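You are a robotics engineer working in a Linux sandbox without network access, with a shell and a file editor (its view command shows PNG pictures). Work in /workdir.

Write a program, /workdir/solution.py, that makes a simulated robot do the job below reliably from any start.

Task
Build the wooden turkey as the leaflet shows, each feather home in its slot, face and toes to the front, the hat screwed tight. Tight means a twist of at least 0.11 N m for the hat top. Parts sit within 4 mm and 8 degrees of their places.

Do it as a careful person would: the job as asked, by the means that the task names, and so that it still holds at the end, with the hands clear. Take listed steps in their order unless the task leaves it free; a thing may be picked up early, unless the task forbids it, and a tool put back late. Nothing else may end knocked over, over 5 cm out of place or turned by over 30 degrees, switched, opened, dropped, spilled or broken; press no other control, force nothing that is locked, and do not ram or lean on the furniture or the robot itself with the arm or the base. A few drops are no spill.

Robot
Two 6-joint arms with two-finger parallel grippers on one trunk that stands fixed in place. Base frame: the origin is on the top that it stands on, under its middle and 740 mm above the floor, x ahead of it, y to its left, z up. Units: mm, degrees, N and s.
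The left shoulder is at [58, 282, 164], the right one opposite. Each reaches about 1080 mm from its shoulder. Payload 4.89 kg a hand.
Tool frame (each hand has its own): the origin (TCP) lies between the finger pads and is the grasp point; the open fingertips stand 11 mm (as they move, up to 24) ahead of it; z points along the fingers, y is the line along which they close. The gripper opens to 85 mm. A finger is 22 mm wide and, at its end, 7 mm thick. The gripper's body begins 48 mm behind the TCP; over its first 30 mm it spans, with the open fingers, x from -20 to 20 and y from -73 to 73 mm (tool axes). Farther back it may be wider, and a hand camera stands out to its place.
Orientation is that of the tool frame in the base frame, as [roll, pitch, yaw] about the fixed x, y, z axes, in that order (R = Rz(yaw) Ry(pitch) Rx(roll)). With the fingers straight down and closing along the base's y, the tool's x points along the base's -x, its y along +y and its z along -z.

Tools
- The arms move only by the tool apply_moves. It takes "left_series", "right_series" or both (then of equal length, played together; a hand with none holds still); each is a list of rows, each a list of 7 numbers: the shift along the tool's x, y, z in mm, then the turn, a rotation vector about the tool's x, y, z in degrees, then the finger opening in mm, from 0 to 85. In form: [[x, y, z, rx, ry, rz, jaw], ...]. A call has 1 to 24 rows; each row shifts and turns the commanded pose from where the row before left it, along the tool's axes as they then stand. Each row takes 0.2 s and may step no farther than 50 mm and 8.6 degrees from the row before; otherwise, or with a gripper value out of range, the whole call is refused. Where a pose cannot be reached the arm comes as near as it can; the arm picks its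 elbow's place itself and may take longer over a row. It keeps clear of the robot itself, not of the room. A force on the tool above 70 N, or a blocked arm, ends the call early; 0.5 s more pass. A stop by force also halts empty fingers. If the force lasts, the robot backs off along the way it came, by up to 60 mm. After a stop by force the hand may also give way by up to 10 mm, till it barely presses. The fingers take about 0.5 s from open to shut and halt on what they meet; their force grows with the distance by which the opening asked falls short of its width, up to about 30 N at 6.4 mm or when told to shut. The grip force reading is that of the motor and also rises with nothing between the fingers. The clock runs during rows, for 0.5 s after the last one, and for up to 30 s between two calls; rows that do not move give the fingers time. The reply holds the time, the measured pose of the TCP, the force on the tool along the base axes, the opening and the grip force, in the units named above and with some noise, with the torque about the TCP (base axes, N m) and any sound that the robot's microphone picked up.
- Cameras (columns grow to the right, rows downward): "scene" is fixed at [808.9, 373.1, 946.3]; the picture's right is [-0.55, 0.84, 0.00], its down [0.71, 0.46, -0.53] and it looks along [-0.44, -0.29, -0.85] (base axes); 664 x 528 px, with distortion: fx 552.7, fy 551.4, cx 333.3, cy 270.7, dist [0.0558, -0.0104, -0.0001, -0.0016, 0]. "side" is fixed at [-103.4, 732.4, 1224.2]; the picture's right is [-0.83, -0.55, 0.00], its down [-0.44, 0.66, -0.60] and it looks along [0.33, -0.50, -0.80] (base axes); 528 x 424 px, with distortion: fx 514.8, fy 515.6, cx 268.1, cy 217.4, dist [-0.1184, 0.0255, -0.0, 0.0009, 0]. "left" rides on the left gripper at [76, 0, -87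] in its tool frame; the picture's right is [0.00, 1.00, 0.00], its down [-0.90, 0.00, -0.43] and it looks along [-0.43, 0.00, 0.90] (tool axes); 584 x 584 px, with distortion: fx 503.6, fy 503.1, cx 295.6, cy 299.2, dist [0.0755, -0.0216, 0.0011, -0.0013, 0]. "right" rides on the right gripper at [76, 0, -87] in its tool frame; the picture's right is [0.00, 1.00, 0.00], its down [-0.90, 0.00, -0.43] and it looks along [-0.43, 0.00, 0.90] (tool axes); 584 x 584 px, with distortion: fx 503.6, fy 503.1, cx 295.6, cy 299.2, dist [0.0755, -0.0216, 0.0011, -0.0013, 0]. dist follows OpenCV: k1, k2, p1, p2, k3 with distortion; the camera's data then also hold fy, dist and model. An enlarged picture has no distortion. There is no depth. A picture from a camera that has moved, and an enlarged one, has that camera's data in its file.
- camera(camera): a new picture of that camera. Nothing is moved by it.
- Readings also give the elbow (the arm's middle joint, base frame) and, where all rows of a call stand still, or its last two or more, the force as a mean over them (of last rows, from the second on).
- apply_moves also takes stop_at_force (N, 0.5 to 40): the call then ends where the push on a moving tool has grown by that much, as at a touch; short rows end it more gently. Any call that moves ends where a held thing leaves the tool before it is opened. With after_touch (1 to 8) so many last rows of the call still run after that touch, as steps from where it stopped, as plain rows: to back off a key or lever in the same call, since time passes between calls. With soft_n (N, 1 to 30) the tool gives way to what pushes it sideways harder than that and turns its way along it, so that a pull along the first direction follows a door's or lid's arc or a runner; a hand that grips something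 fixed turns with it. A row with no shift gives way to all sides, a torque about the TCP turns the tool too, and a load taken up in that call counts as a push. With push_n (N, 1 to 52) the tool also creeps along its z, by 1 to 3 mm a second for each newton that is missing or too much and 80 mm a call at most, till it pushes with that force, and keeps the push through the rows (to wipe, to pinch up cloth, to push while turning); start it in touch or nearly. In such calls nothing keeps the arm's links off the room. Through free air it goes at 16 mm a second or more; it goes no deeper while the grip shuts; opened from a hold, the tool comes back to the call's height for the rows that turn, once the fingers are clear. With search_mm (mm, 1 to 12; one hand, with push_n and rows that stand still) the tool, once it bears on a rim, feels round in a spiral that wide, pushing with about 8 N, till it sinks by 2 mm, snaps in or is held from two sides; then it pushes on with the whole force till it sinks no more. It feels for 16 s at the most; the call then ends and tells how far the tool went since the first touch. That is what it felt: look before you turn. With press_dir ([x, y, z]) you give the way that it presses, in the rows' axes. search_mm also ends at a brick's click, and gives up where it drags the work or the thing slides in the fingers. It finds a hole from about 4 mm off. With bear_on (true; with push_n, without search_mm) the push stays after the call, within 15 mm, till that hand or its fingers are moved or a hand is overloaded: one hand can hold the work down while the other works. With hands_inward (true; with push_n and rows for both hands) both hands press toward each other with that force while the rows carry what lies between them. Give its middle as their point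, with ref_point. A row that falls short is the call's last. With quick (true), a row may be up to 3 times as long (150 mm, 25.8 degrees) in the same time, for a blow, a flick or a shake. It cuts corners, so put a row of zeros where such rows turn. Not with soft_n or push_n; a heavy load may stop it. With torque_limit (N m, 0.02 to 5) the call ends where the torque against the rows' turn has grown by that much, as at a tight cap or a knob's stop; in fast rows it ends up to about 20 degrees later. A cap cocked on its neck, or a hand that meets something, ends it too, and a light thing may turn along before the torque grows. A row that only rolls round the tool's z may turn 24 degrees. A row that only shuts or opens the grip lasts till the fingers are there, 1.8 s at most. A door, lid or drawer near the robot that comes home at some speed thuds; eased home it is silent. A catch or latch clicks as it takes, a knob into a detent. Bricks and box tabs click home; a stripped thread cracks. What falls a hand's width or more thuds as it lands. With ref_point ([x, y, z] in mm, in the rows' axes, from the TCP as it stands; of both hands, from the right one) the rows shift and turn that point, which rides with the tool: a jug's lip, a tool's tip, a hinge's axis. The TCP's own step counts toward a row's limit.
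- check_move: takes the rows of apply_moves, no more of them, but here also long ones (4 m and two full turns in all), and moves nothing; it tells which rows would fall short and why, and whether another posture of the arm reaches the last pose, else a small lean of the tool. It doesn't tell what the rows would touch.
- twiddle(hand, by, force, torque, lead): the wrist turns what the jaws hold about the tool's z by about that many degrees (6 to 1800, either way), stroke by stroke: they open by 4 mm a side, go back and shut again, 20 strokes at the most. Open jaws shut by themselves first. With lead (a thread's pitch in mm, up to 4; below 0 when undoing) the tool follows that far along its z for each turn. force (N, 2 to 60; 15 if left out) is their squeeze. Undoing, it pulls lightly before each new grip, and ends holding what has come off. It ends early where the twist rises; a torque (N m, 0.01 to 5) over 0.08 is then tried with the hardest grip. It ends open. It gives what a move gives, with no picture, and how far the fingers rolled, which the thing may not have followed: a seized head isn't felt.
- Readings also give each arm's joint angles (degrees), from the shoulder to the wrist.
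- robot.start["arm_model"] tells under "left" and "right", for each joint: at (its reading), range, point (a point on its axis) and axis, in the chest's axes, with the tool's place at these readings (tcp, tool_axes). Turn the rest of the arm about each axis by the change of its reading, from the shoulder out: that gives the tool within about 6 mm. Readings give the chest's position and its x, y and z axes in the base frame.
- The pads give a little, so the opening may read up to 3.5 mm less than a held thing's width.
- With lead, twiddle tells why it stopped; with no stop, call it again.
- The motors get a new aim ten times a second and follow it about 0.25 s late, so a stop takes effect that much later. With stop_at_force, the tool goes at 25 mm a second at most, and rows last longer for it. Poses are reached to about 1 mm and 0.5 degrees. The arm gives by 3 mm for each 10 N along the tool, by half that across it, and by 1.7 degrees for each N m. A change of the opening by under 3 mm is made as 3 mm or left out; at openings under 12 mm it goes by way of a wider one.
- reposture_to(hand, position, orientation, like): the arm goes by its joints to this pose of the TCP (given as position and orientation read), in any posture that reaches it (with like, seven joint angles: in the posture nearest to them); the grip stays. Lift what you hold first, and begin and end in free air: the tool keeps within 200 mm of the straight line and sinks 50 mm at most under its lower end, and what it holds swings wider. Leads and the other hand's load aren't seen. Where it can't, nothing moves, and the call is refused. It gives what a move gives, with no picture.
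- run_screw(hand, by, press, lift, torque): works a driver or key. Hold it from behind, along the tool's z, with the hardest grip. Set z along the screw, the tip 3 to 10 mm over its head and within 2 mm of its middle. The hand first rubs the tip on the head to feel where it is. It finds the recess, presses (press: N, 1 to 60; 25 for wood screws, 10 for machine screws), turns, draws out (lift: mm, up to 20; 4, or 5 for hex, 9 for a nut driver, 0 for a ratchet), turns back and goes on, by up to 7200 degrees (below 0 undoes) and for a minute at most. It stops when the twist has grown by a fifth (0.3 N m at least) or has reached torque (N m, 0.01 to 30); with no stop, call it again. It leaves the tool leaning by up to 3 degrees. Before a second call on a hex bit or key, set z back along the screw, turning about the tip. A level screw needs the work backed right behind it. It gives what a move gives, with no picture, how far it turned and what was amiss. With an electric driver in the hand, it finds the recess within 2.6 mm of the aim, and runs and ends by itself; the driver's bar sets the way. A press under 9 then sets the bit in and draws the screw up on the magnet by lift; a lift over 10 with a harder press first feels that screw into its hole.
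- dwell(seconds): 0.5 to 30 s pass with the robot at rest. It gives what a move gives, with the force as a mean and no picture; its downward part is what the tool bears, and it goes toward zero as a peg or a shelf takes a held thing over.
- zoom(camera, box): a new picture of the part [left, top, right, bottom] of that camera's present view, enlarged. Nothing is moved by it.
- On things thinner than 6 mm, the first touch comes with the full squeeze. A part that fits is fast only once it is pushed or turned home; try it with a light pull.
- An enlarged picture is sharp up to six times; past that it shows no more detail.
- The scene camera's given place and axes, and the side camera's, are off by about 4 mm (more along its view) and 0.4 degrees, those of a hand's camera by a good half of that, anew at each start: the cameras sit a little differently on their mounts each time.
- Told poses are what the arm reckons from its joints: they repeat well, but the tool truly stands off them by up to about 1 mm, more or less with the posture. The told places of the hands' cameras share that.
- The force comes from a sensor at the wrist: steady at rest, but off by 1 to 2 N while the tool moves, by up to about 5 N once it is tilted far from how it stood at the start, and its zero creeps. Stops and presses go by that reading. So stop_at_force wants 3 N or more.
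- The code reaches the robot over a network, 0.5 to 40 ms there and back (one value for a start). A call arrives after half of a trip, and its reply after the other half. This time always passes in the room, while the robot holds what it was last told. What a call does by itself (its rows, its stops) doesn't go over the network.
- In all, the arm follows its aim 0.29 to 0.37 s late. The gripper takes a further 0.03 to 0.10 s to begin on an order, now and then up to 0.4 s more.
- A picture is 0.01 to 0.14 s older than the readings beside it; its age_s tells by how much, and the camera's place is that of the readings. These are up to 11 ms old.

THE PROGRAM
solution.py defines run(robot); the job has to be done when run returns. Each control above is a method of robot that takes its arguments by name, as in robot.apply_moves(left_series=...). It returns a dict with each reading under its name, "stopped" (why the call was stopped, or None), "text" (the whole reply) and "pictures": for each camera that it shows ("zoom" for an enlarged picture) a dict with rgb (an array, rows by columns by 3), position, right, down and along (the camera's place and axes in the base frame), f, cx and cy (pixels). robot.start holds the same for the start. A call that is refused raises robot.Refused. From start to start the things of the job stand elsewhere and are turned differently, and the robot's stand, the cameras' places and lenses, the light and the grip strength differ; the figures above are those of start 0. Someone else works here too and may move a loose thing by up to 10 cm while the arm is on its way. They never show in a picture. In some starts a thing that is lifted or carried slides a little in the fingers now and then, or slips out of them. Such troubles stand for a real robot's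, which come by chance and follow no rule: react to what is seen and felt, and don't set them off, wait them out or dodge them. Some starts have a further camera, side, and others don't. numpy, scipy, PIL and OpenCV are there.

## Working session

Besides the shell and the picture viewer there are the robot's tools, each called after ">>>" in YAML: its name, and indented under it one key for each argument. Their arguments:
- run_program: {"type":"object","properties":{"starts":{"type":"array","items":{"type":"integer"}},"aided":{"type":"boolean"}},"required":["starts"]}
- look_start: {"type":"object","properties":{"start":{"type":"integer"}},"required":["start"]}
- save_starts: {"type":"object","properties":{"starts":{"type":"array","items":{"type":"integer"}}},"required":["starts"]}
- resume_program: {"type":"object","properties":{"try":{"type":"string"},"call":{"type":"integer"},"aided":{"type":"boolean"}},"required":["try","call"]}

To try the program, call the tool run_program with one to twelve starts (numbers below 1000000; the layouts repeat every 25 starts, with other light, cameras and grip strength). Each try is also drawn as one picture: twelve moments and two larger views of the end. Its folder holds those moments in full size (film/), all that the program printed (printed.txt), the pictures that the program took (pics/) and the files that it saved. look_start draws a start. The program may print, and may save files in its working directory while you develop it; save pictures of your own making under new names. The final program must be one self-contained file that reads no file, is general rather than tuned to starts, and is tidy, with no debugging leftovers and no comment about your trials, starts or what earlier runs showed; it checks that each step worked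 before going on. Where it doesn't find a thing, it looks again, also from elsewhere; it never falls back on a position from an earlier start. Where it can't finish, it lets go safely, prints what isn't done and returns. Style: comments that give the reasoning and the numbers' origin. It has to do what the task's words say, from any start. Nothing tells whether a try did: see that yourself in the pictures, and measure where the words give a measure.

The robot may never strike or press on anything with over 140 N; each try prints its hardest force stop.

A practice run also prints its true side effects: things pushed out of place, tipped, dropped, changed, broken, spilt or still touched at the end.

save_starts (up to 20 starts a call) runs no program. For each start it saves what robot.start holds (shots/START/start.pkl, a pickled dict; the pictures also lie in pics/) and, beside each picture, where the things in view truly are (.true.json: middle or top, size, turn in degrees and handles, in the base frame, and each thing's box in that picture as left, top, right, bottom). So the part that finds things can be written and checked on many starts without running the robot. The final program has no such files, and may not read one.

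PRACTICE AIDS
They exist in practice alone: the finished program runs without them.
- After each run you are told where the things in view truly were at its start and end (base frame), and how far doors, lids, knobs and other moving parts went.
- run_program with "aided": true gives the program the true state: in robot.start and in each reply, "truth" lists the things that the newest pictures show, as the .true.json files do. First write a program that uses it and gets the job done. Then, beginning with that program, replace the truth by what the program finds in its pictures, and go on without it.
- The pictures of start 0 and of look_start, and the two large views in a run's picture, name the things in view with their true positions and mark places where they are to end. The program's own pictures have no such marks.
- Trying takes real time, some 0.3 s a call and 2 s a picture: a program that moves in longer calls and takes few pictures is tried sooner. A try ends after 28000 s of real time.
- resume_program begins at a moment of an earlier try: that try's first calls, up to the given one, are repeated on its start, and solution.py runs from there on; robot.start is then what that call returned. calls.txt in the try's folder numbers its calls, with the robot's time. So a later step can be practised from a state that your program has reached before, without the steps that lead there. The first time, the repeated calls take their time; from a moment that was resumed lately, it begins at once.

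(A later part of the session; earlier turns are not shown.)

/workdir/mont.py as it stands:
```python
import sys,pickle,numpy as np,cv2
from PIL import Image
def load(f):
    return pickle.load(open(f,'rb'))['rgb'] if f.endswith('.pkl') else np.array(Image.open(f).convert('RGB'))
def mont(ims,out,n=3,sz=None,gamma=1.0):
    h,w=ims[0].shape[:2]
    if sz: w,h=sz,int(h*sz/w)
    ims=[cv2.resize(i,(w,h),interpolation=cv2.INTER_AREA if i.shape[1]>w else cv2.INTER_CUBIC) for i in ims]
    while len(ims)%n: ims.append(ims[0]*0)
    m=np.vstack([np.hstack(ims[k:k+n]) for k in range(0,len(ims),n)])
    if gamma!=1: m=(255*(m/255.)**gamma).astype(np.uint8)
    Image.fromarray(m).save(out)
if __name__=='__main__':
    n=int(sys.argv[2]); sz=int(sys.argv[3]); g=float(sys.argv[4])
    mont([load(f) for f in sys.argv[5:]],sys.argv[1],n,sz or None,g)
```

>>> run_program:
  starts: [5,4,10]

```text
start 5: the program ran to its end; ended at 148 s after 79 calls; force stops 0; side effects: none; picture: runs/010_start5/film.png
truly, at the start (base frame, mm): turkey stand middle [168.0, 63.0, 81.0], turned -92.0 degrees; red feather middle [261.0, 248.0, 75.0], turned -104.0 degrees; orange feather middle [302.0, 411.0, 75.0], turned -104.0 degrees; yellow feather middle [344.0, 314.0, 75.0], turned -104.0 degrees; green feather middle [275.0, 302.0, 75.0], turned -104.0 degrees; yellow feather middle [330.0, 259.0, 75.0], turned -104.0 degrees; orange feather middle [288.0, 356.0, 75.0], turned -104.0 degrees; red feather middle [357.0, 368.0, 75.0], turned -104.0 degrees; purple feather middle [370.0, -241.0, 51.0], turned -93.0 degrees; cream feather middle [307.0, -214.0, 51.0], turned -93.0 degrees; blue feather middle [373.0, -193.0, 51.0], turned -93.0 degrees; blue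 feather middle [310.0, -166.0, 51.0], turned -93.0 degrees; cream feather middle [368.0, -289.0, 51.0], turned -93.0 degrees; purple feather middle [305.0, -262.0, 51.0], turned -93.0 degrees; orange feet middle [101.0, -156.0, 5.0], turned 35.0 degrees; turkey body middle [233.0, -108.0, 28.0], turned -101.0 degrees
truly, at the end (base frame, mm): turkey stand middle [168.0, 63.0, 81.0], turned -92.0 degrees; red feather middle [261.0, 248.0, 75.0], turned -104.0 degrees; orange feather middle [302.0, 411.0, 75.0], turned -104.0 degrees; yellow feather middle [344.0, 314.0, 75.0], turned -104.0 degrees; green feather middle [275.0, 302.0, 75.0], turned -104.0 degrees; yellow feather middle [330.0, 259.0, 75.0], turned -104.0 degrees; orange feather middle [288.0, 356.0, 75.0], turned -104.0 degrees; red feather middle [357.0, 368.0, 75.0], turned -104.0 degrees; purple feather middle [370.0, -241.0, 51.0], turned -93.0 degrees; cream feather middle [307.0, -214.0, 51.0], turned -93.0 degrees; blue feather middle [373.0, -193.0, 51.0], turned -93.0 degrees; blue feather middle [310.0, -166.0, 51.0], turned -93.0 degrees; cream feather middle [368.0, -289.0, 51.0], turned -93.0 degrees; purple feather middle [305.0, -262.0, 51.0], turned -93.0 degrees; orange feet middle [101.0, -156.0, 5.0], turned 35.0 degrees; turkey body middle [235.0, -105.0, 28.0], turned -101.0 degrees
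 left 17.0 [339.9, -52.9, 19.9] [179.9, 0.1, 169.9] F [-0.1, -0.1, 0.2] T [0.0, -0.02, 0.0] w 85.2 
grip left 19.0 [340.1, -52.4, 22.5] [180.0, 0.1, 169.9] F [-0.2, 0.2, 5.8] T [0.03, 0.06, -0.01] w 41.2 
 left 23.2 [380.9, 60.9, 400.2] [179.9, 0.1, 180.0] F [-0.1, -0.1, -0.5] T [0.0, -0.03, -0.02] w 40.8 
grip left 47.8 [340.0, -52.8, 22.4] [-180.0, -0.1, 170.0] F [-0.2, -0.4, 0.4] T [0.05, -0.02, 0.01] w 85.2 
 left 65.6 [396.9, 35.2, 44.8] [179.9, 0.1, -155.0] F [0.6, -0.1, 0.0] T [0.01, 0.1, 0.02] w 85.2 
grip left 67.1 [396.9, 35.2, 44.7] [179.9, 0.0, -155.0] F [0.2, 0.0, -0.3] T [0.0, 0.05, 0.01] w 28.0 
 left 71.3 [380.6, 61.7, 399.3] [-179.7, -0.4, -179.9] F [0.0, -0.5, -0.6] T [0.07, -0.01, 0.0] w 28.0 
grip left 95.7 [396.7, 35.8, 45.0] [-179.9, 0.0, -155.0] F [0.0, -0.4, 0.4] T [0.07, -0.01, 0.02] w 85.2 
 right 112.6 [233.1, -107.4, 34.2] [179.9, -0.2, 180.0] F [0.1, -0.3, -0.1] T [0.06, -0.02, 0.02] w 85.2 
grip right 114.6 [233.0, -107.4, 34.4] [180.0, -0.2, 180.0] F [0.0, -0.2, 0.0] T [0.05, -0.02, 0.01] w 56.4 
 right 119.1 [378.4, -59.4, 399.8] [-179.9, 0.1, -180.0] F [-0.3, -0.2, -0.8] T [0.06, -0.05, -0.02] w 56.4 
grip right 143.2 [232.7, -107.0, 35.2] [179.9, 0.0, 179.9] F [0.0, -0.1, 0.3] T [0.02, 0.0, -0.01] w 85.2

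start 4: the program ran to its end; ended at 97 s after 54 calls; force stops 0; side effects: none; picture: runs/010_start4/film.png
truly, at the start (base frame, mm): turkey stand middle [225.0, -118.0, 81.0], turned -170.0 degrees; red feather middle [248.0, 60.0, 75.0], turned -104.0 degrees; orange feather middle [288.0, 223.0, 75.0], turned -104.0 degrees; yellow feather middle [330.0, 126.0, 75.0], turned -104.0 degrees; green feather middle [261.0, 114.0, 75.0], turned -104.0 degrees; yellow feather middle [316.0, 72.0, 75.0], turned -104.0 degrees; orange feather middle [275.0, 168.0, 75.0], turned -104.0 degrees; red feather middle [343.0, 180.0, 75.0], turned -104.0 degrees; purple feather middle [311.0, -344.0, 51.0], turned -83.0 degrees; cream feather middle [244.0, -328.0, 51.0], turned -83.0 degrees; blue feather middle [305.0, -296.0, 51.0], turned -83.0 degrees; blue feather middle [238.0, -280.0, 51.0], turned -83.0 degrees; cream feather middle [317.0, -391.0, 51.0], turned -83.0 degrees; purple feather middle [250.0, -376.0, 51.0], turned -83.0 degrees; orange feet middle [482.0, -29.0, 5.0], turned -105.0 degrees; turkey body middle [386.0, -536.0, 28.0], turned 106.0 degrees
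truly, at the end (base frame, mm): turkey stand middle [225.0, -118.0, 81.0], turned -170.0 degrees; red feather middle [248.0, 60.0, 75.0], turned -104.0 degrees; orange feather middle [288.0, 223.0, 75.0], turned -104.0 degrees; yellow feather middle [330.0, 126.0, 75.0], turned -104.0 degrees; green feather middle [261.0, 114.0, 75.0], turned -104.0 degrees; yellow feather middle [316.0, 72.0, 75.0], turned -104.0 degrees; orange feather middle [275.0, 168.0, 75.0], turned -104.0 degrees; red feather middle [348.0, 179.0, 75.0], turned -104.0 degrees; purple feather middle [311.0, -344.0, 51.0], turned -83.0 degrees; cream feather middle [244.0, -328.0, 51.0], turned -83.0 degrees; blue feather middle [305.0, -296.0, 51.0], turned -83.0 degrees; blue feather middle [238.0, -280.0, 51.0], turned -83.0 degrees; cream feather middle [317.0, -391.0, 51.0], turned -83.0 degrees; purple feather middle [250.0, -376.0, 51.0], turned -83.0 degrees; orange feet middle [475.0, -27.0, 5.0], turned -105.0 degrees; turkey body middle [386.0, -536.0, 28.0], turned 106.0 degrees
 left 17.3 [481.8, -29.0, 18.4] [180.0, -0.1, 165.1] F [0.3, -0.1, 0.2] T [0.02, 0.02, 0.01] w 85.3 
grip left 19.0 [481.7, -29.4, 20.2] [180.0, 0.0, 165.1] F [-0.8, 0.1, 5.5] T [0.05, 0.01, 0.02] w 55.9 
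 left 23.2 [379.7, 60.1, 398.9] [179.9, 0.1, -180.0] F [0.1, -0.5, -0.4] T [0.07, 0.01, -0.01] w 54.3 
grip left 47.2 [482.4, -29.0, 20.3] [179.9, 0.2, 165.0] F [-0.3, 0.0, 0.3] T [0.0, -0.04, -0.01] w 85.3 
STOPPED stopped in row 2 (left hand): the force on the tool changed by as much as was asked; the commanded pose now lies on the row's line, as far along as the tool got
 left 62.7 [415.9, 180.9, 53.8] [-179.9, -0.1, -179.8] F [0.5, 0.2, 1.4] T [-0.03, 0.13, 0.0] w 85.3 
grip left 64.6 [415.7, 180.9, 53.9] [-179.9, 0.0, -179.8] F [0.1, -0.1, 0.2] T [0.0, -0.01, -0.01] w 0.0 
 left 68.7 [377.5, 59.8, 399.8] [-179.9, 0.2, 179.7] F [0.5, 0.0, -0.3] T [0.01, 0.07, 0.0] w 0.0 
grip left 92.7 [415.5, 180.7, 54.8] [-179.9, 0.1, -180.0] F [0.0, -0.3, 0.6] T [0.04, -0.01, 0.0] w 85.3

start 10: the program ran to its end; ended at 95 s after 54 calls; force stops 0; side effects: none; picture: runs/010_start10/film.png
truly, at the start (base frame, mm): turkey stand middle [290.0, -30.0, 81.0], turned -90.0 degrees; red feather middle [334.0, 164.0, 75.0], turned -111.0 degrees; orange feather middle [394.0, 321.0, 75.0], turned -111.0 degrees; yellow feather middle [424.0, 219.0, 75.0], turned -111.0 degrees; green feather middle [354.0, 216.0, 75.0], turned -111.0 degrees; yellow feather middle [403.0, 167.0, 75.0], turned -111.0 degrees; orange feather middle [374.0, 268.0, 75.0], turned -111.0 degrees; red feather middle [444.0, 271.0, 75.0], turned -111.0 degrees; purple feather middle [403.0, -282.0, 51.0], turned -78.0 degrees; cream feather middle [336.0, -272.0, 51.0], turned -78.0 degrees; blue feather middle [394.0, -235.0, 51.0], turned -78.0 degrees; blue feather middle [326.0, -225.0, 51.0], turned -78.0 degrees; cream feather middle [413.0, -329.0, 51.0], turned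 -78.0 degrees; purple feather middle [346.0, -319.0, 51.0], turned -78.0 degrees; orange feet middle [277.0, -454.0, 5.0], turned -89.0 degrees; turkey body middle [493.0, -24.0, 28.0], turned -10.0 degrees
truly, at the end (base frame, mm): turkey stand middle [290.0, -30.0, 81.0], turned -90.0 degrees; red feather middle [334.0, 164.0, 75.0], turned -111.0 degrees; orange feather middle [394.0, 321.0, 75.0], turned -111.0 degrees; yellow feather middle [424.0, 219.0, 75.0], turned -111.0 degrees; green feather middle [354.0, 216.0, 75.0], turned -111.0 degrees; yellow feather middle [403.0, 167.0, 75.0], turned -111.0 degrees; orange feather middle [374.0, 268.0, 75.0], turned -111.0 degrees; red feather middle [444.0, 271.0, 75.0], turned -111.0 degrees; purple feather middle [403.0, -282.0, 51.0], turned -78.0 degrees; cream feather middle [336.0, -272.0, 51.0], turned -78.0 degrees; blue feather middle [394.0, -235.0, 51.0], turned -78.0 degrees; blue feather middle [326.0, -225.0, 51.0], turned -78.0 degrees; cream feather middle [413.0, -329.0, 51.0], turned -78.0 degrees; purple feather middle [346.0, -319.0, 51.0], turned -78.0 degrees; orange feet middle [277.0, -454.0, 5.0], turned -89.0 degrees; turkey body middle [493.0, -24.0, 28.0], turned -10.0 degrees
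 left 13.9 [119.1, -163.9, 261.8] [179.6, 6.9, 134.7] F [-0.5, 0.2, 0.5] T [-0.03, -0.06, 0.02] w 85.1 
grip left 15.3 [119.1, -164.0, 261.8] [179.6, 6.9, 134.7] F [-0.6, -0.2, 0.4] T [0.03, -0.07, 0.02] w 0.0 
 left 19.5 [381.4, 58.9, 399.9] [179.8, 0.0, 179.5] F [0.3, 0.1, -0.1] T [-0.01, 0.03, 0.0] w 0.0 
grip left 43.6 [119.7, -163.8, 262.5] [179.7, 6.6, 134.4] F [-0.4, -0.2, 0.0] T [0.04, -0.06, 0.0] w 85.1 
 right 59.0 [150.0, 178.4, 263.7] [-179.6, 4.3, -134.7] F [0.2, 0.5, 0.5] T [-0.09, 0.06, 0.03] w 85.1 
grip right 60.5 [150.0, 178.5, 263.6] [-179.6, 4.3, -134.7] F [0.0, 0.6, 0.3] T [-0.11, 0.02, 0.02] w 0.0 
 right 64.6 [380.0, -60.3, 398.4] [179.9, 0.1, 179.9] F [0.3, 0.4, 0.5] T [-0.07, 0.06, 0.01] w 0.0 
grip right 88.6 [149.8, 177.8, 264.0] [-179.9, 4.1, -134.9] F [0.0, 0.3, -0.2] T [-0.05, 0.02, 0.01] w 85.1
```

```bash
cd /workdir; R=runs/010_start5; Q=runs/010_start4; python3 mont.py v/a.png 4 480 0.6 $R/head_{top,side0,side1,under}.pkl $R/wings_{top,side0,side1,under}.pkl $R/body_{top,side0,side1,under}.pkl $Q/feet_{top,side0,side1,under}.pkl;  python3 mont.py v/b.png 4 480 0.6 $R/head_held.pkl $R/wings_held.pkl $R/body_held.pkl $Q/feet_held.pkl $Q/collar_{top,grip0,grip1}.pkl $R/head_grip1.pkl runs/010_start10/{hat_top,brim_top}.pkl $R/head_grip0.pkl $R/wings_hover.pkl
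```

```text
(no output)
```

View /workdir/v/a.png

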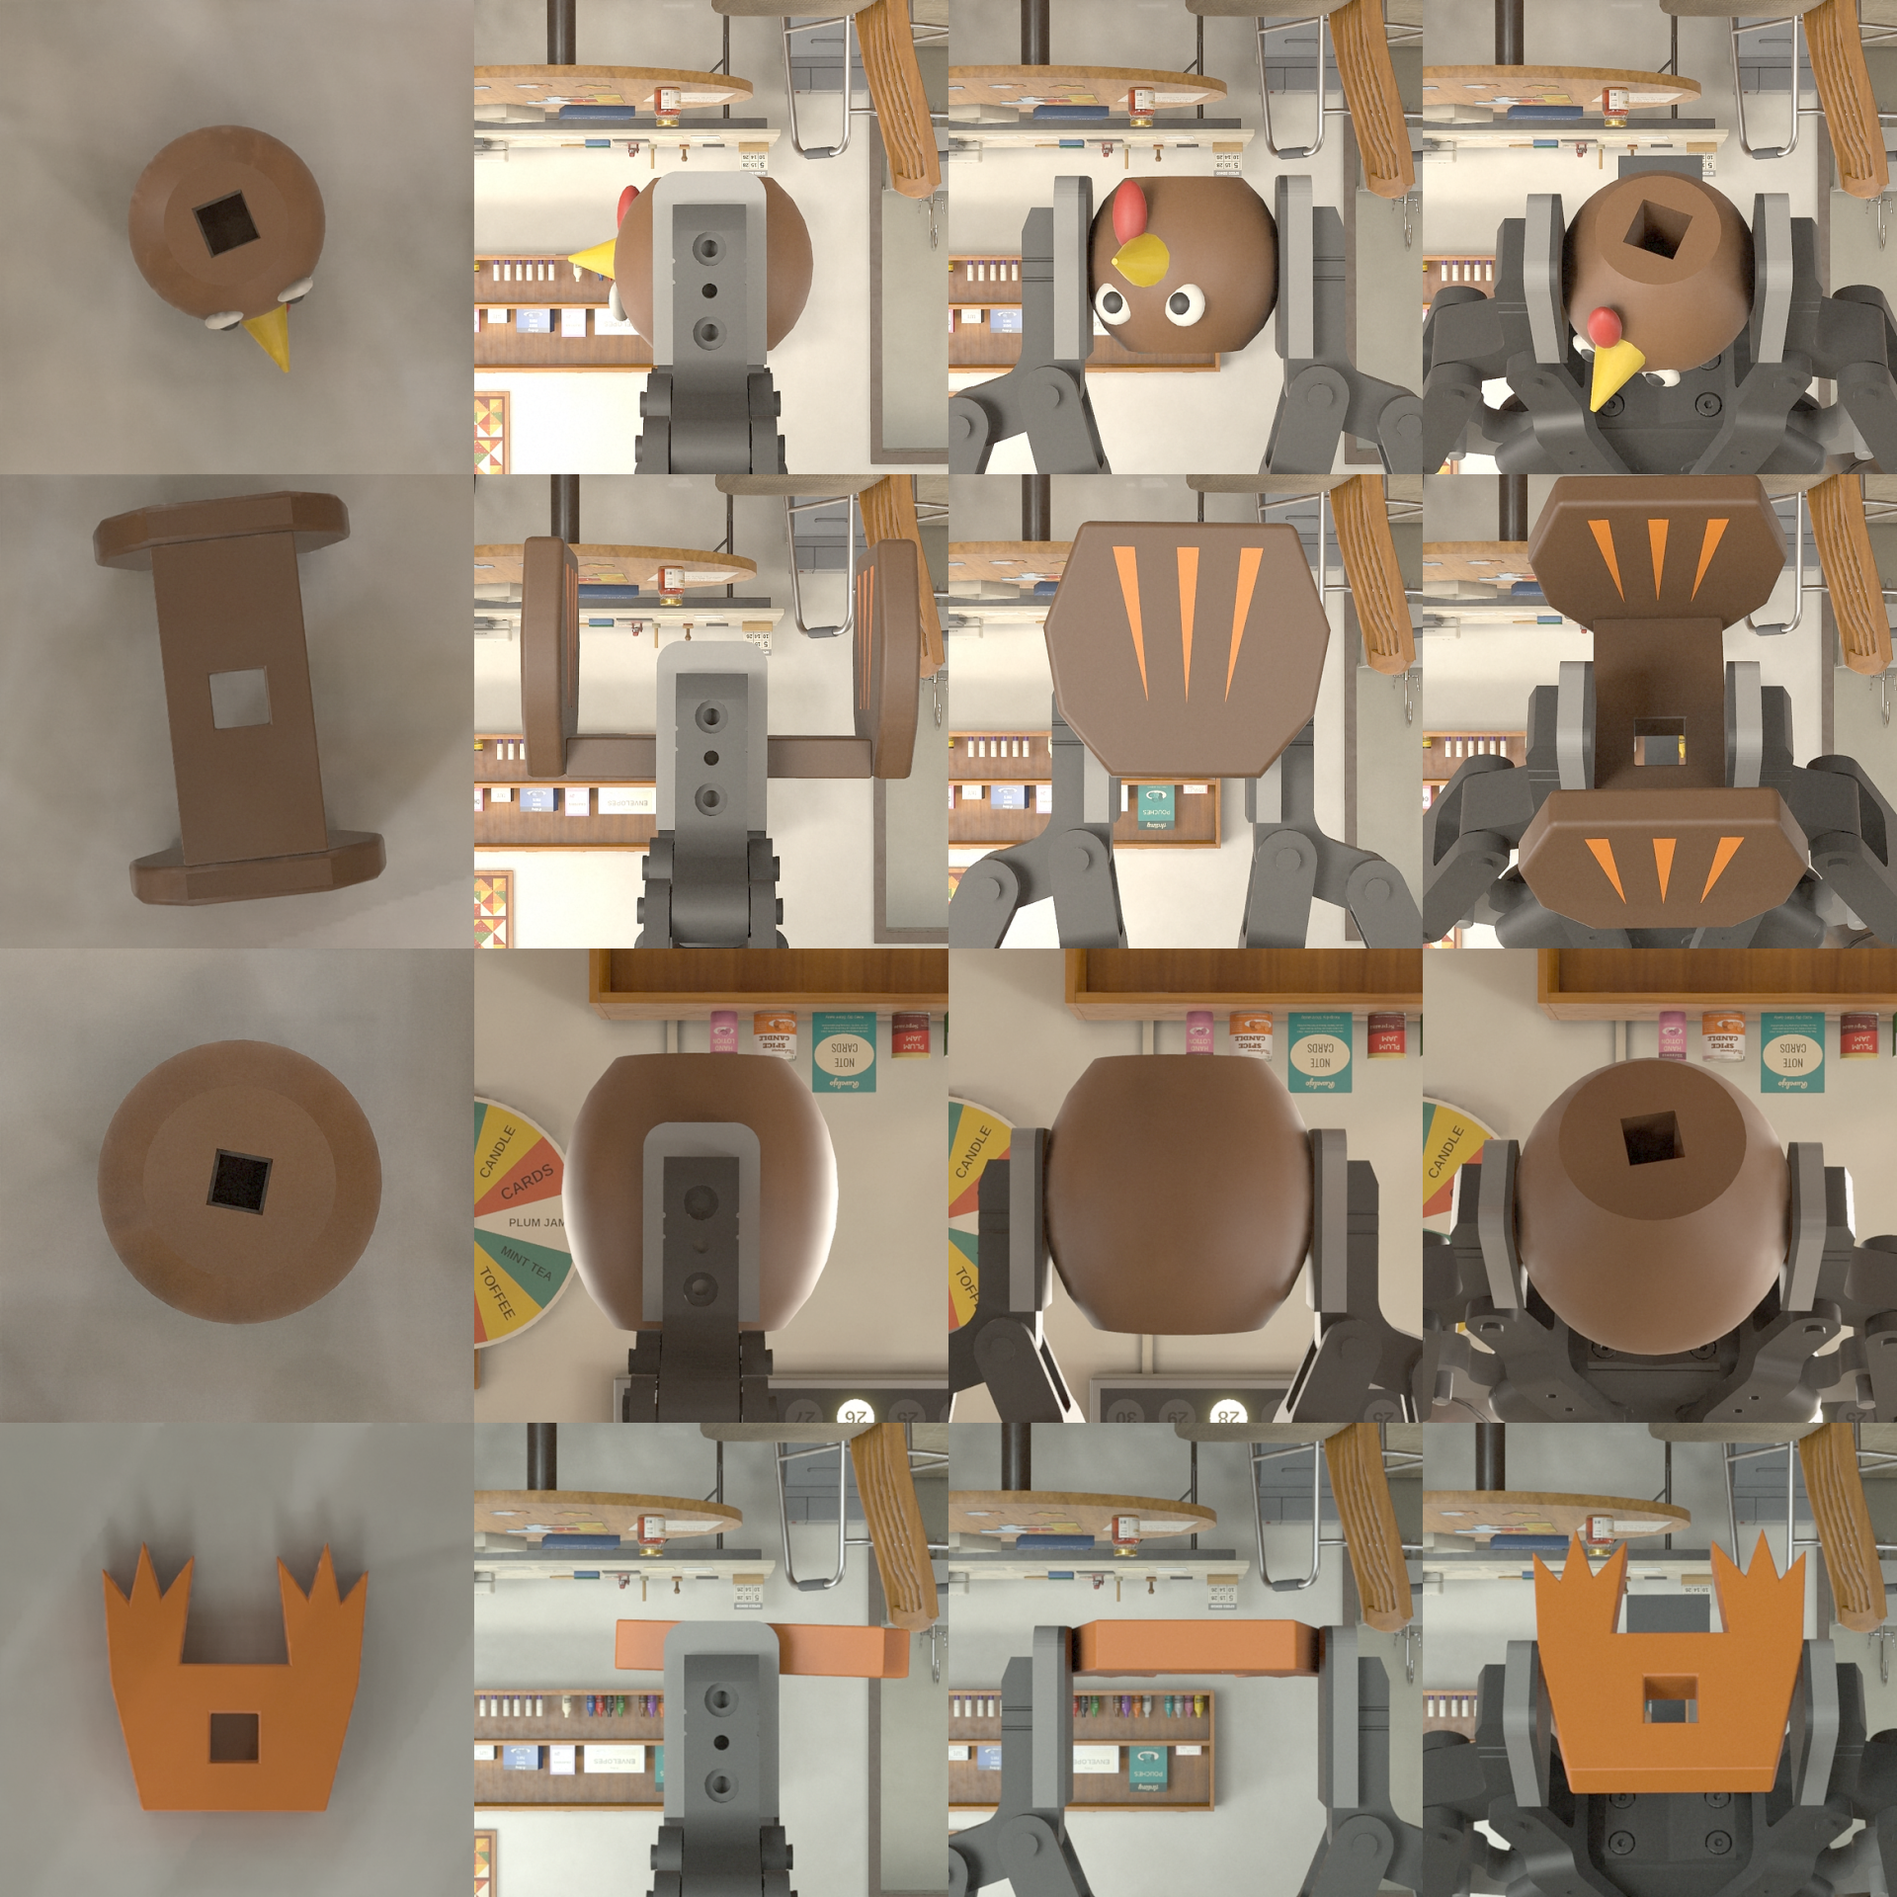

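View /workdir/v/b.png

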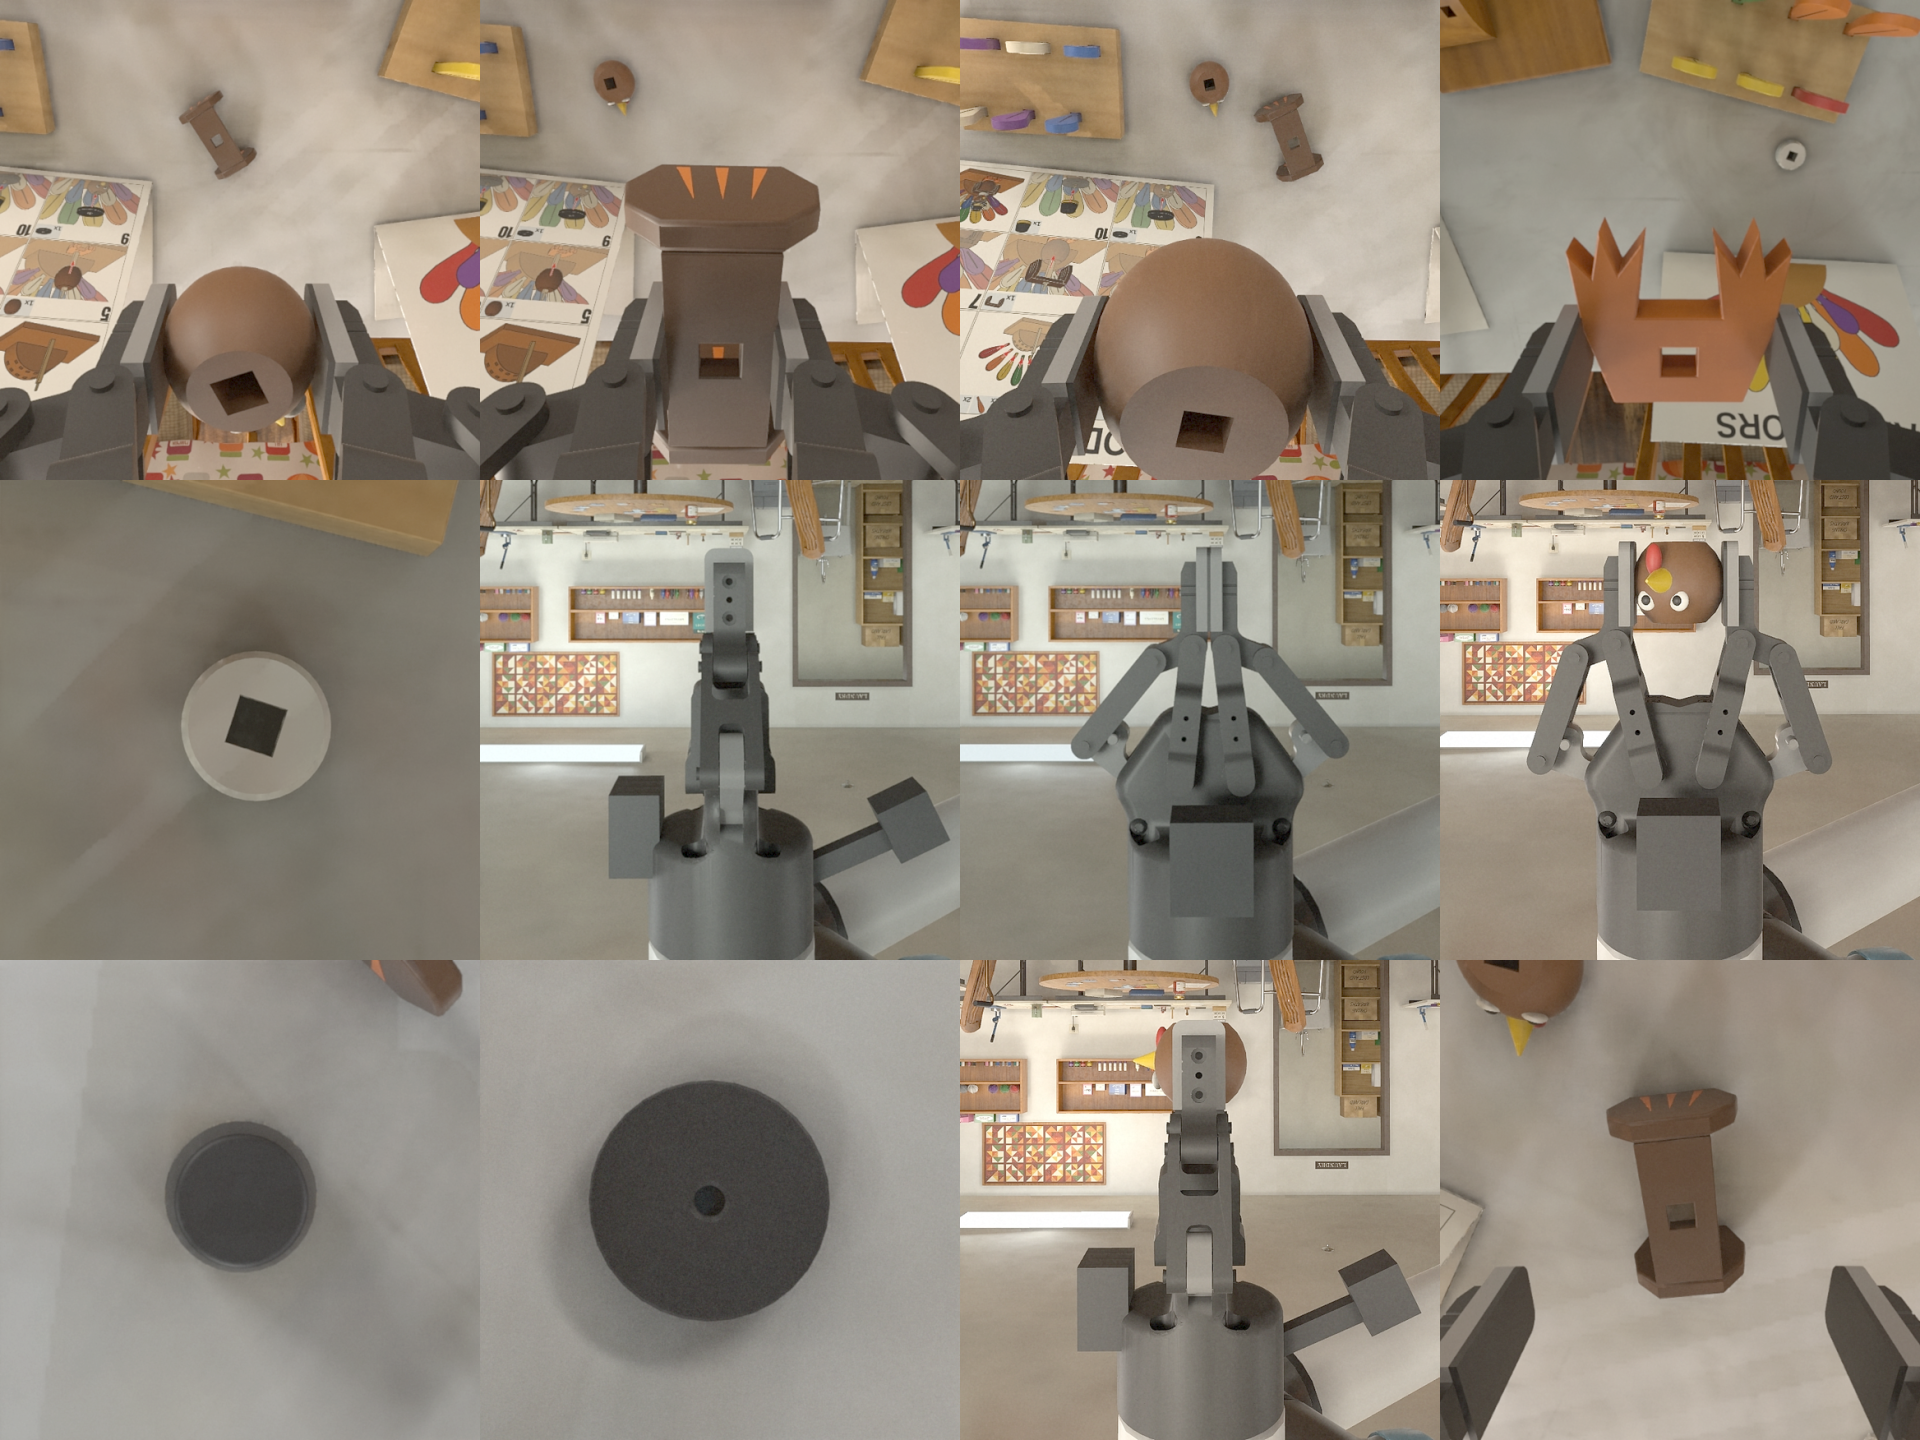

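```bash
cd /workdir && ls && ls runs && cat src/a_head.py src/b_kin.py drv.py
```

```text
drv.py
kin.py
lib0.py
mont.py
ov.py
pics
runs
shots
solution.py
src
start0
t1.py
t2.py
t3.py
v
002_start1
003_start3
004_start3
005_start3
006_start3
007_start3
008_start0
008_start7
009_start1
009_start10
009_start11
009_start12
009_start2
009_start3
009_start4
009_start5
009_start6
009_start8
009_start9
010_start10
010_start4
010_start5
"""Builds the wooden turkey."""
import math
from dataclasses import dataclass, field

import cv2
import numpy as np
from scipy.ndimage import map_coordinates
from scipy.spatial import ConvexHull
from scipy.spatial.transform import Rotation


# ---------------------------------------------------------------- poses
# A pose is a 4 x 4 matrix; lengths are in mm and angles in degrees.

X, Y, Z = np.eye(3)


def shift(x=0.0, y=0.0, z=0.0):
    pose = np.eye(4)
    pose[:3, 3] = x, y, z
    return pose


def turn(x=0.0, y=0.0, z=0.0):
    """The turn by a rotation vector."""
    pose = np.eye(4)
    pose[:3, :3] = cv2.Rodrigues(np.radians([float(x), float(y), float(z)]))[0]
    return pose


def inv(pose):
    out = np.eye(4)
    out[:3, :3] = pose[:3, :3].T
    out[:3, 3] = -pose[:3, :3].T @ pose[:3, 3]
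    return out


def apply(pose, points):
    return np.asarray(points, float) @ pose[:3, :3].T + pose[:3, 3]


def step_between(a, b):
    """Shift and rotation vector that lead from pose a to pose b, in a's axes."""
    rel = inv(a) @ b
    return np.r_[rel[:3, 3], Rotation.from_matrix(rel[:3, :3]).as_rotvec(degrees=True)]


def stepped(step):
    return shift(*step[:3]) @ turn(*step[3:])


def gap(a, b):
    """Distance and angle between two poses."""
    step = step_between(a, b)
    return np.linalg.norm(step[:3]), np.linalg.norm(step[3:])


def on_table(x, y, yaw=0.0, z=0.0):
    return shift(x, y, z) @ turn(z=yaw)


def yaw_of(pose):
    return math.degrees(math.atan2(pose[1, 0], pose[0, 0]))


def unit(v):
    v = np.asarray(v, float)
    return v / np.maximum(np.linalg.norm(v, axis=-1, keepdims=True), 1e-9)


DOWN = turn(y=180)  # the tool with its fingers straight down


# ---------------------------------------------------------------- arms
# The link lengths are read off robot.start["arm_model"]. The right arm is the left one's
# mirror image. Joint vectors leave out the third joint, which is locked.

HANDS = ("left", "right")
MIRROR = np.diag([1.0, -1.0, 1.0, 1.0])
BASE = np.array([60.0, 420.0, 164.0])
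UPPER_ARM, FOREARM, WRIST_LINK, TOOL_LENGTH = 425.0, 392.0, 100.0, 242.0
SHOULDER_OUT, ELBOW_IN, WRIST_OUT = 138.0, 131.0, 127.0
# The joints' ranges less a margin; the elbow and the wrist also stay off their
# stretched postures, where small steps of the tool need large ones of the joints.
JOINT_LOW = np.array([-165.0, -90.0, 14.0, -62.0, 14.0, -171.0])
JOINT_HIGH = np.array([165.0, 108.0, 160.0, 268.0, 166.0, 171.0])
CAMERA_AT = np.array([76.0, 0.0, -87.0])  # the hand camera in the tool frame
CAMERA_LEAN = 25.5  # its view leans toward the fingers by this angle


def other(hand):
    return HANDS[hand == "left"]


def turns_about(axis, angles):
    return Rotation.from_rotvec(np.outer(angles, axis), degrees=True).as_matrix()


def forward(hand, joints):
    """For n joint vectors: the 8 points from base to TCP (n, 8, 3) and the tool's poses."""
    q = np.atleast_2d(joints)
    column = turns_about(Z, -q[:, 0])
    upper = column @ turns_about(Y, q[:, 1])
    fore = upper @ turns_about(Y, q[:, 2])
    wrist = fore @ turns_about(Y, -q[:, 3])
    tool = wrist @ turns_about(X, q[:, 4] - 90) @ turns_about(Z, q[:, 5]) @ DOWN[:3, :3]
    side = column[:, :, 1]
    links = [np.tile(BASE, (len(q), 1)), -SHOULDER_OUT * side, UPPER_ARM * upper[:, :, 2],
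             ELBOW_IN * side, FOREARM * fore[:, :, 2], -WRIST_OUT * side,
             WRIST_LINK * wrist[:, :, 0], TOOL_LENGTH * tool[:, :, 2]]
    points = np.cumsum(np.stack(links, 1), 1)
    poses = np.tile(np.eye(4), (len(q), 1, 1))
    poses[:, :3, :3], poses[:, :3, 3] = tool, points[:, -1]
    if hand == "right":
        return points * [1, -1, 1], MIRROR @ poses @ MIRROR
    return points, poses


def inverse(hand, pose):
    """The joints for a tool pose, with elbow and wrist as at the start; None if out of reach."""
    if hand == "right":
        pose = MIRROR @ pose @ MIRROR
    wrist = pose[:3, 3] - TOOL_LENGTH * pose[:3, 2] - BASE
    offset = SHOULDER_OUT - ELBOW_IN + WRIST_OUT
    ahead = wrist[0] ** 2 + wrist[1] ** 2 - offset ** 2
    if ahead < 60 ** 2:
        return None
    ahead = math.sqrt(ahead)
    heading = math.atan2(wrist[1], wrist[0]) + math.atan2(offset, ahead)
    rest = turn(z=-math.degrees(heading)) @ pose @ DOWN
    pitch = math.atan2(rest[0, 2], rest[2, 2])
    x, z = ahead - WRIST_LINK * math.cos(pitch), wrist[2] + WRIST_LINK * math.sin(pitch)
    bend = (x * x + z * z - UPPER_ARM ** 2 - FOREARM ** 2) / (2 * UPPER_ARM * FOREARM)
    if abs(bend) > 1:
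        return None
    elbow = math.acos(bend)
    shoulder = math.atan2(x, z) - math.atan2(FOREARM * math.sin(elbow), UPPER_ARM + FOREARM * bend)
    q = np.degrees([-heading, shoulder, elbow, shoulder + elbow - pitch,
                    math.acos(np.clip(rest[1, 2], -1, 1)), math.atan2(rest[1, 0], rest[1, 1])])
    return q if np.all(q >= JOINT_LOW) and np.all(q <= JOINT_HIGH) else None


def aimed_at(target, distance, heading, lean):
    """The tool pose whose camera sees target from that distance.

    The view leans from straight down by lean, toward the direction heading."""
    pose = turn(z=heading) @ turn(y=CAMERA_LEAN - lean) @ DOWN
    along = pose[:3, :3] @ turn(y=-CAMERA_LEAN)[:3, 2]
    pose[:3, 3] = np.asarray(target) - distance * along - pose[:3, :3] @ CAMERA_AT
    return pose


def looking(eye, target, heading):
    """The tool pose with the camera at eye, aimed at target, the picture's foot toward heading."""
    along = unit(np.subtract(target, eye))
    right = unit(np.cross(turn(z=heading)[:3, 0], along))
    pose = np.eye(4)
    pose[:3, :3] = np.c_[np.cross(right, along), right, along]
    pose = pose @ turn(y=CAMERA_LEAN)
    pose[:3, 3] = eye - pose[:3, :3] @ CAMERA_AT
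    return pose

import pickle
class D:
    def __init__(s,robot):
        s.r=robot; s.last=robot.start; s.jaw={h:(85. if s.last[h+'_grip_width']>80 else 0.) for h in HANDS}
        s.aim={h:s.pose(h) for h in HANDS}; s.n=0
    def pose(s,h):
        T=shift(*s.last[h+'_position']); T[:3,:3]=Rotation.from_euler('xyz',s.last[h+'_orientation'],degrees=True).as_matrix(); return T
    def rows(s,h,T,lin,n=None,step=48):
        if lin:
            d,a=gap(s.aim[h],T); n=n or max(1,math.ceil(max(d/step,a/8.3))); st=step_between(s.aim[h],T)
            ps=[s.aim[h]@stepped(st*i/n) for i in range(n+1)]
        else:
            q0,q1=inverse(h,s.aim[h]),inverse(h,T); assert q1 is not None,T
            for k in ([n] if n else range(1,200)):
                ps=forward(h,np.linspace(q0,q1,k+1))[1]
                if all(gap(a,b)[0]<48 and gap(a,b)[1]<8.3 for a,b in zip(ps,ps[1:])): break
        return [[float(v) for v in step_between(a,b)]+[s.jaw[h]] for a,b in zip(ps,ps[1:])]
    def go(s,h,T,jaw=None,lin=False,step=48,rest=1,**kw):
        if jaw is not None: s.jaw[h]=float(jaw)
        rows=s.rows(h,T,lin,step=step)+[[0]*6+[s.jaw[h]]]*rest
        s.aim[h]=T
        while rows:
            s.last=s.r.apply_moves(**{h+'_series':rows[:24]},**kw); rows=rows[24:]
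            if s.last['stopped']: print('STOPPED',s.last['stopped']); s.aim[h]=s.pose(h); break
        if kw: s.aim[h]=s.pose(h)
        if not getattr(s,'quiet',0): s.say(h)
    def say(s,h,tag=''):
        print(tag,h,s.last['time'],s.last[h+'_position'],s.last[h+'_orientation'],'F',s.last[h+'_contact_force'],'T',s.last[h+'_torque'],'w',s.last[h+'_grip_width'],s.last.get('sound',''))
    def both(s,TL,TR):
        Ts={'left':TL,'right':TR}
        n=max(len(s.rows(h,Ts[h],False)) for h in HANDS)
        rows={h:s.rows(h,Ts[h],False,n)+[[0]*6+[s.jaw[h]]] for h in HANDS}; s.aim=Ts
        for k in range(0,n+1,24):
            s.last=s.r.apply_moves(left_series=rows['left'][k:k+24],right_series=rows['right'][k:k+24])
            if s.last['stopped']: print('STOPPED',s.last['stopped'])
    def grip(s,h,w):
        s.jaw[h]=float(w); s.last=s.r.apply_moves(**{h+'_series':[[0]*6+[float(w)]]}); s.say(h,'grip')
    def snap(s,cam,name,at=None,half=30):
        if at is None: r=s.r.camera(camera=cam); p=dict(r['pictures'][cam])
        else:
            v=apply(inv(s.pose(cam)@shift(*CAMERA_AT)@turn(y=-CAMERA_LEAN)),at)
            u=295.6+503.6*v[1]/v[2]; w=299.2-503.6*v[0]/v[2]; k=max(48,503.6*half/v[2])
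            u=min(max(u,k),584-k); w=min(max(w,k),584-k)
            r=s.r.zoom(camera=cam,box=[int(u-k),int(w-k),int(u+k),int(w+k)]); p=dict(r['pictures']['zoom'])
        p['rgb']=np.array(p['rgb']); p['cam']=cam
        p['reading']={k:v for k,v in s.last.items() if k not in('pictures','text')}
        p['tool']={h:s.pose(h) for h in HANDS}; p['truth']=r.get('truth')
        pickle.dump(p,open(name+'.pkl','wb')); return p
def mir(T): return MIRROR@T@MIRROR
```

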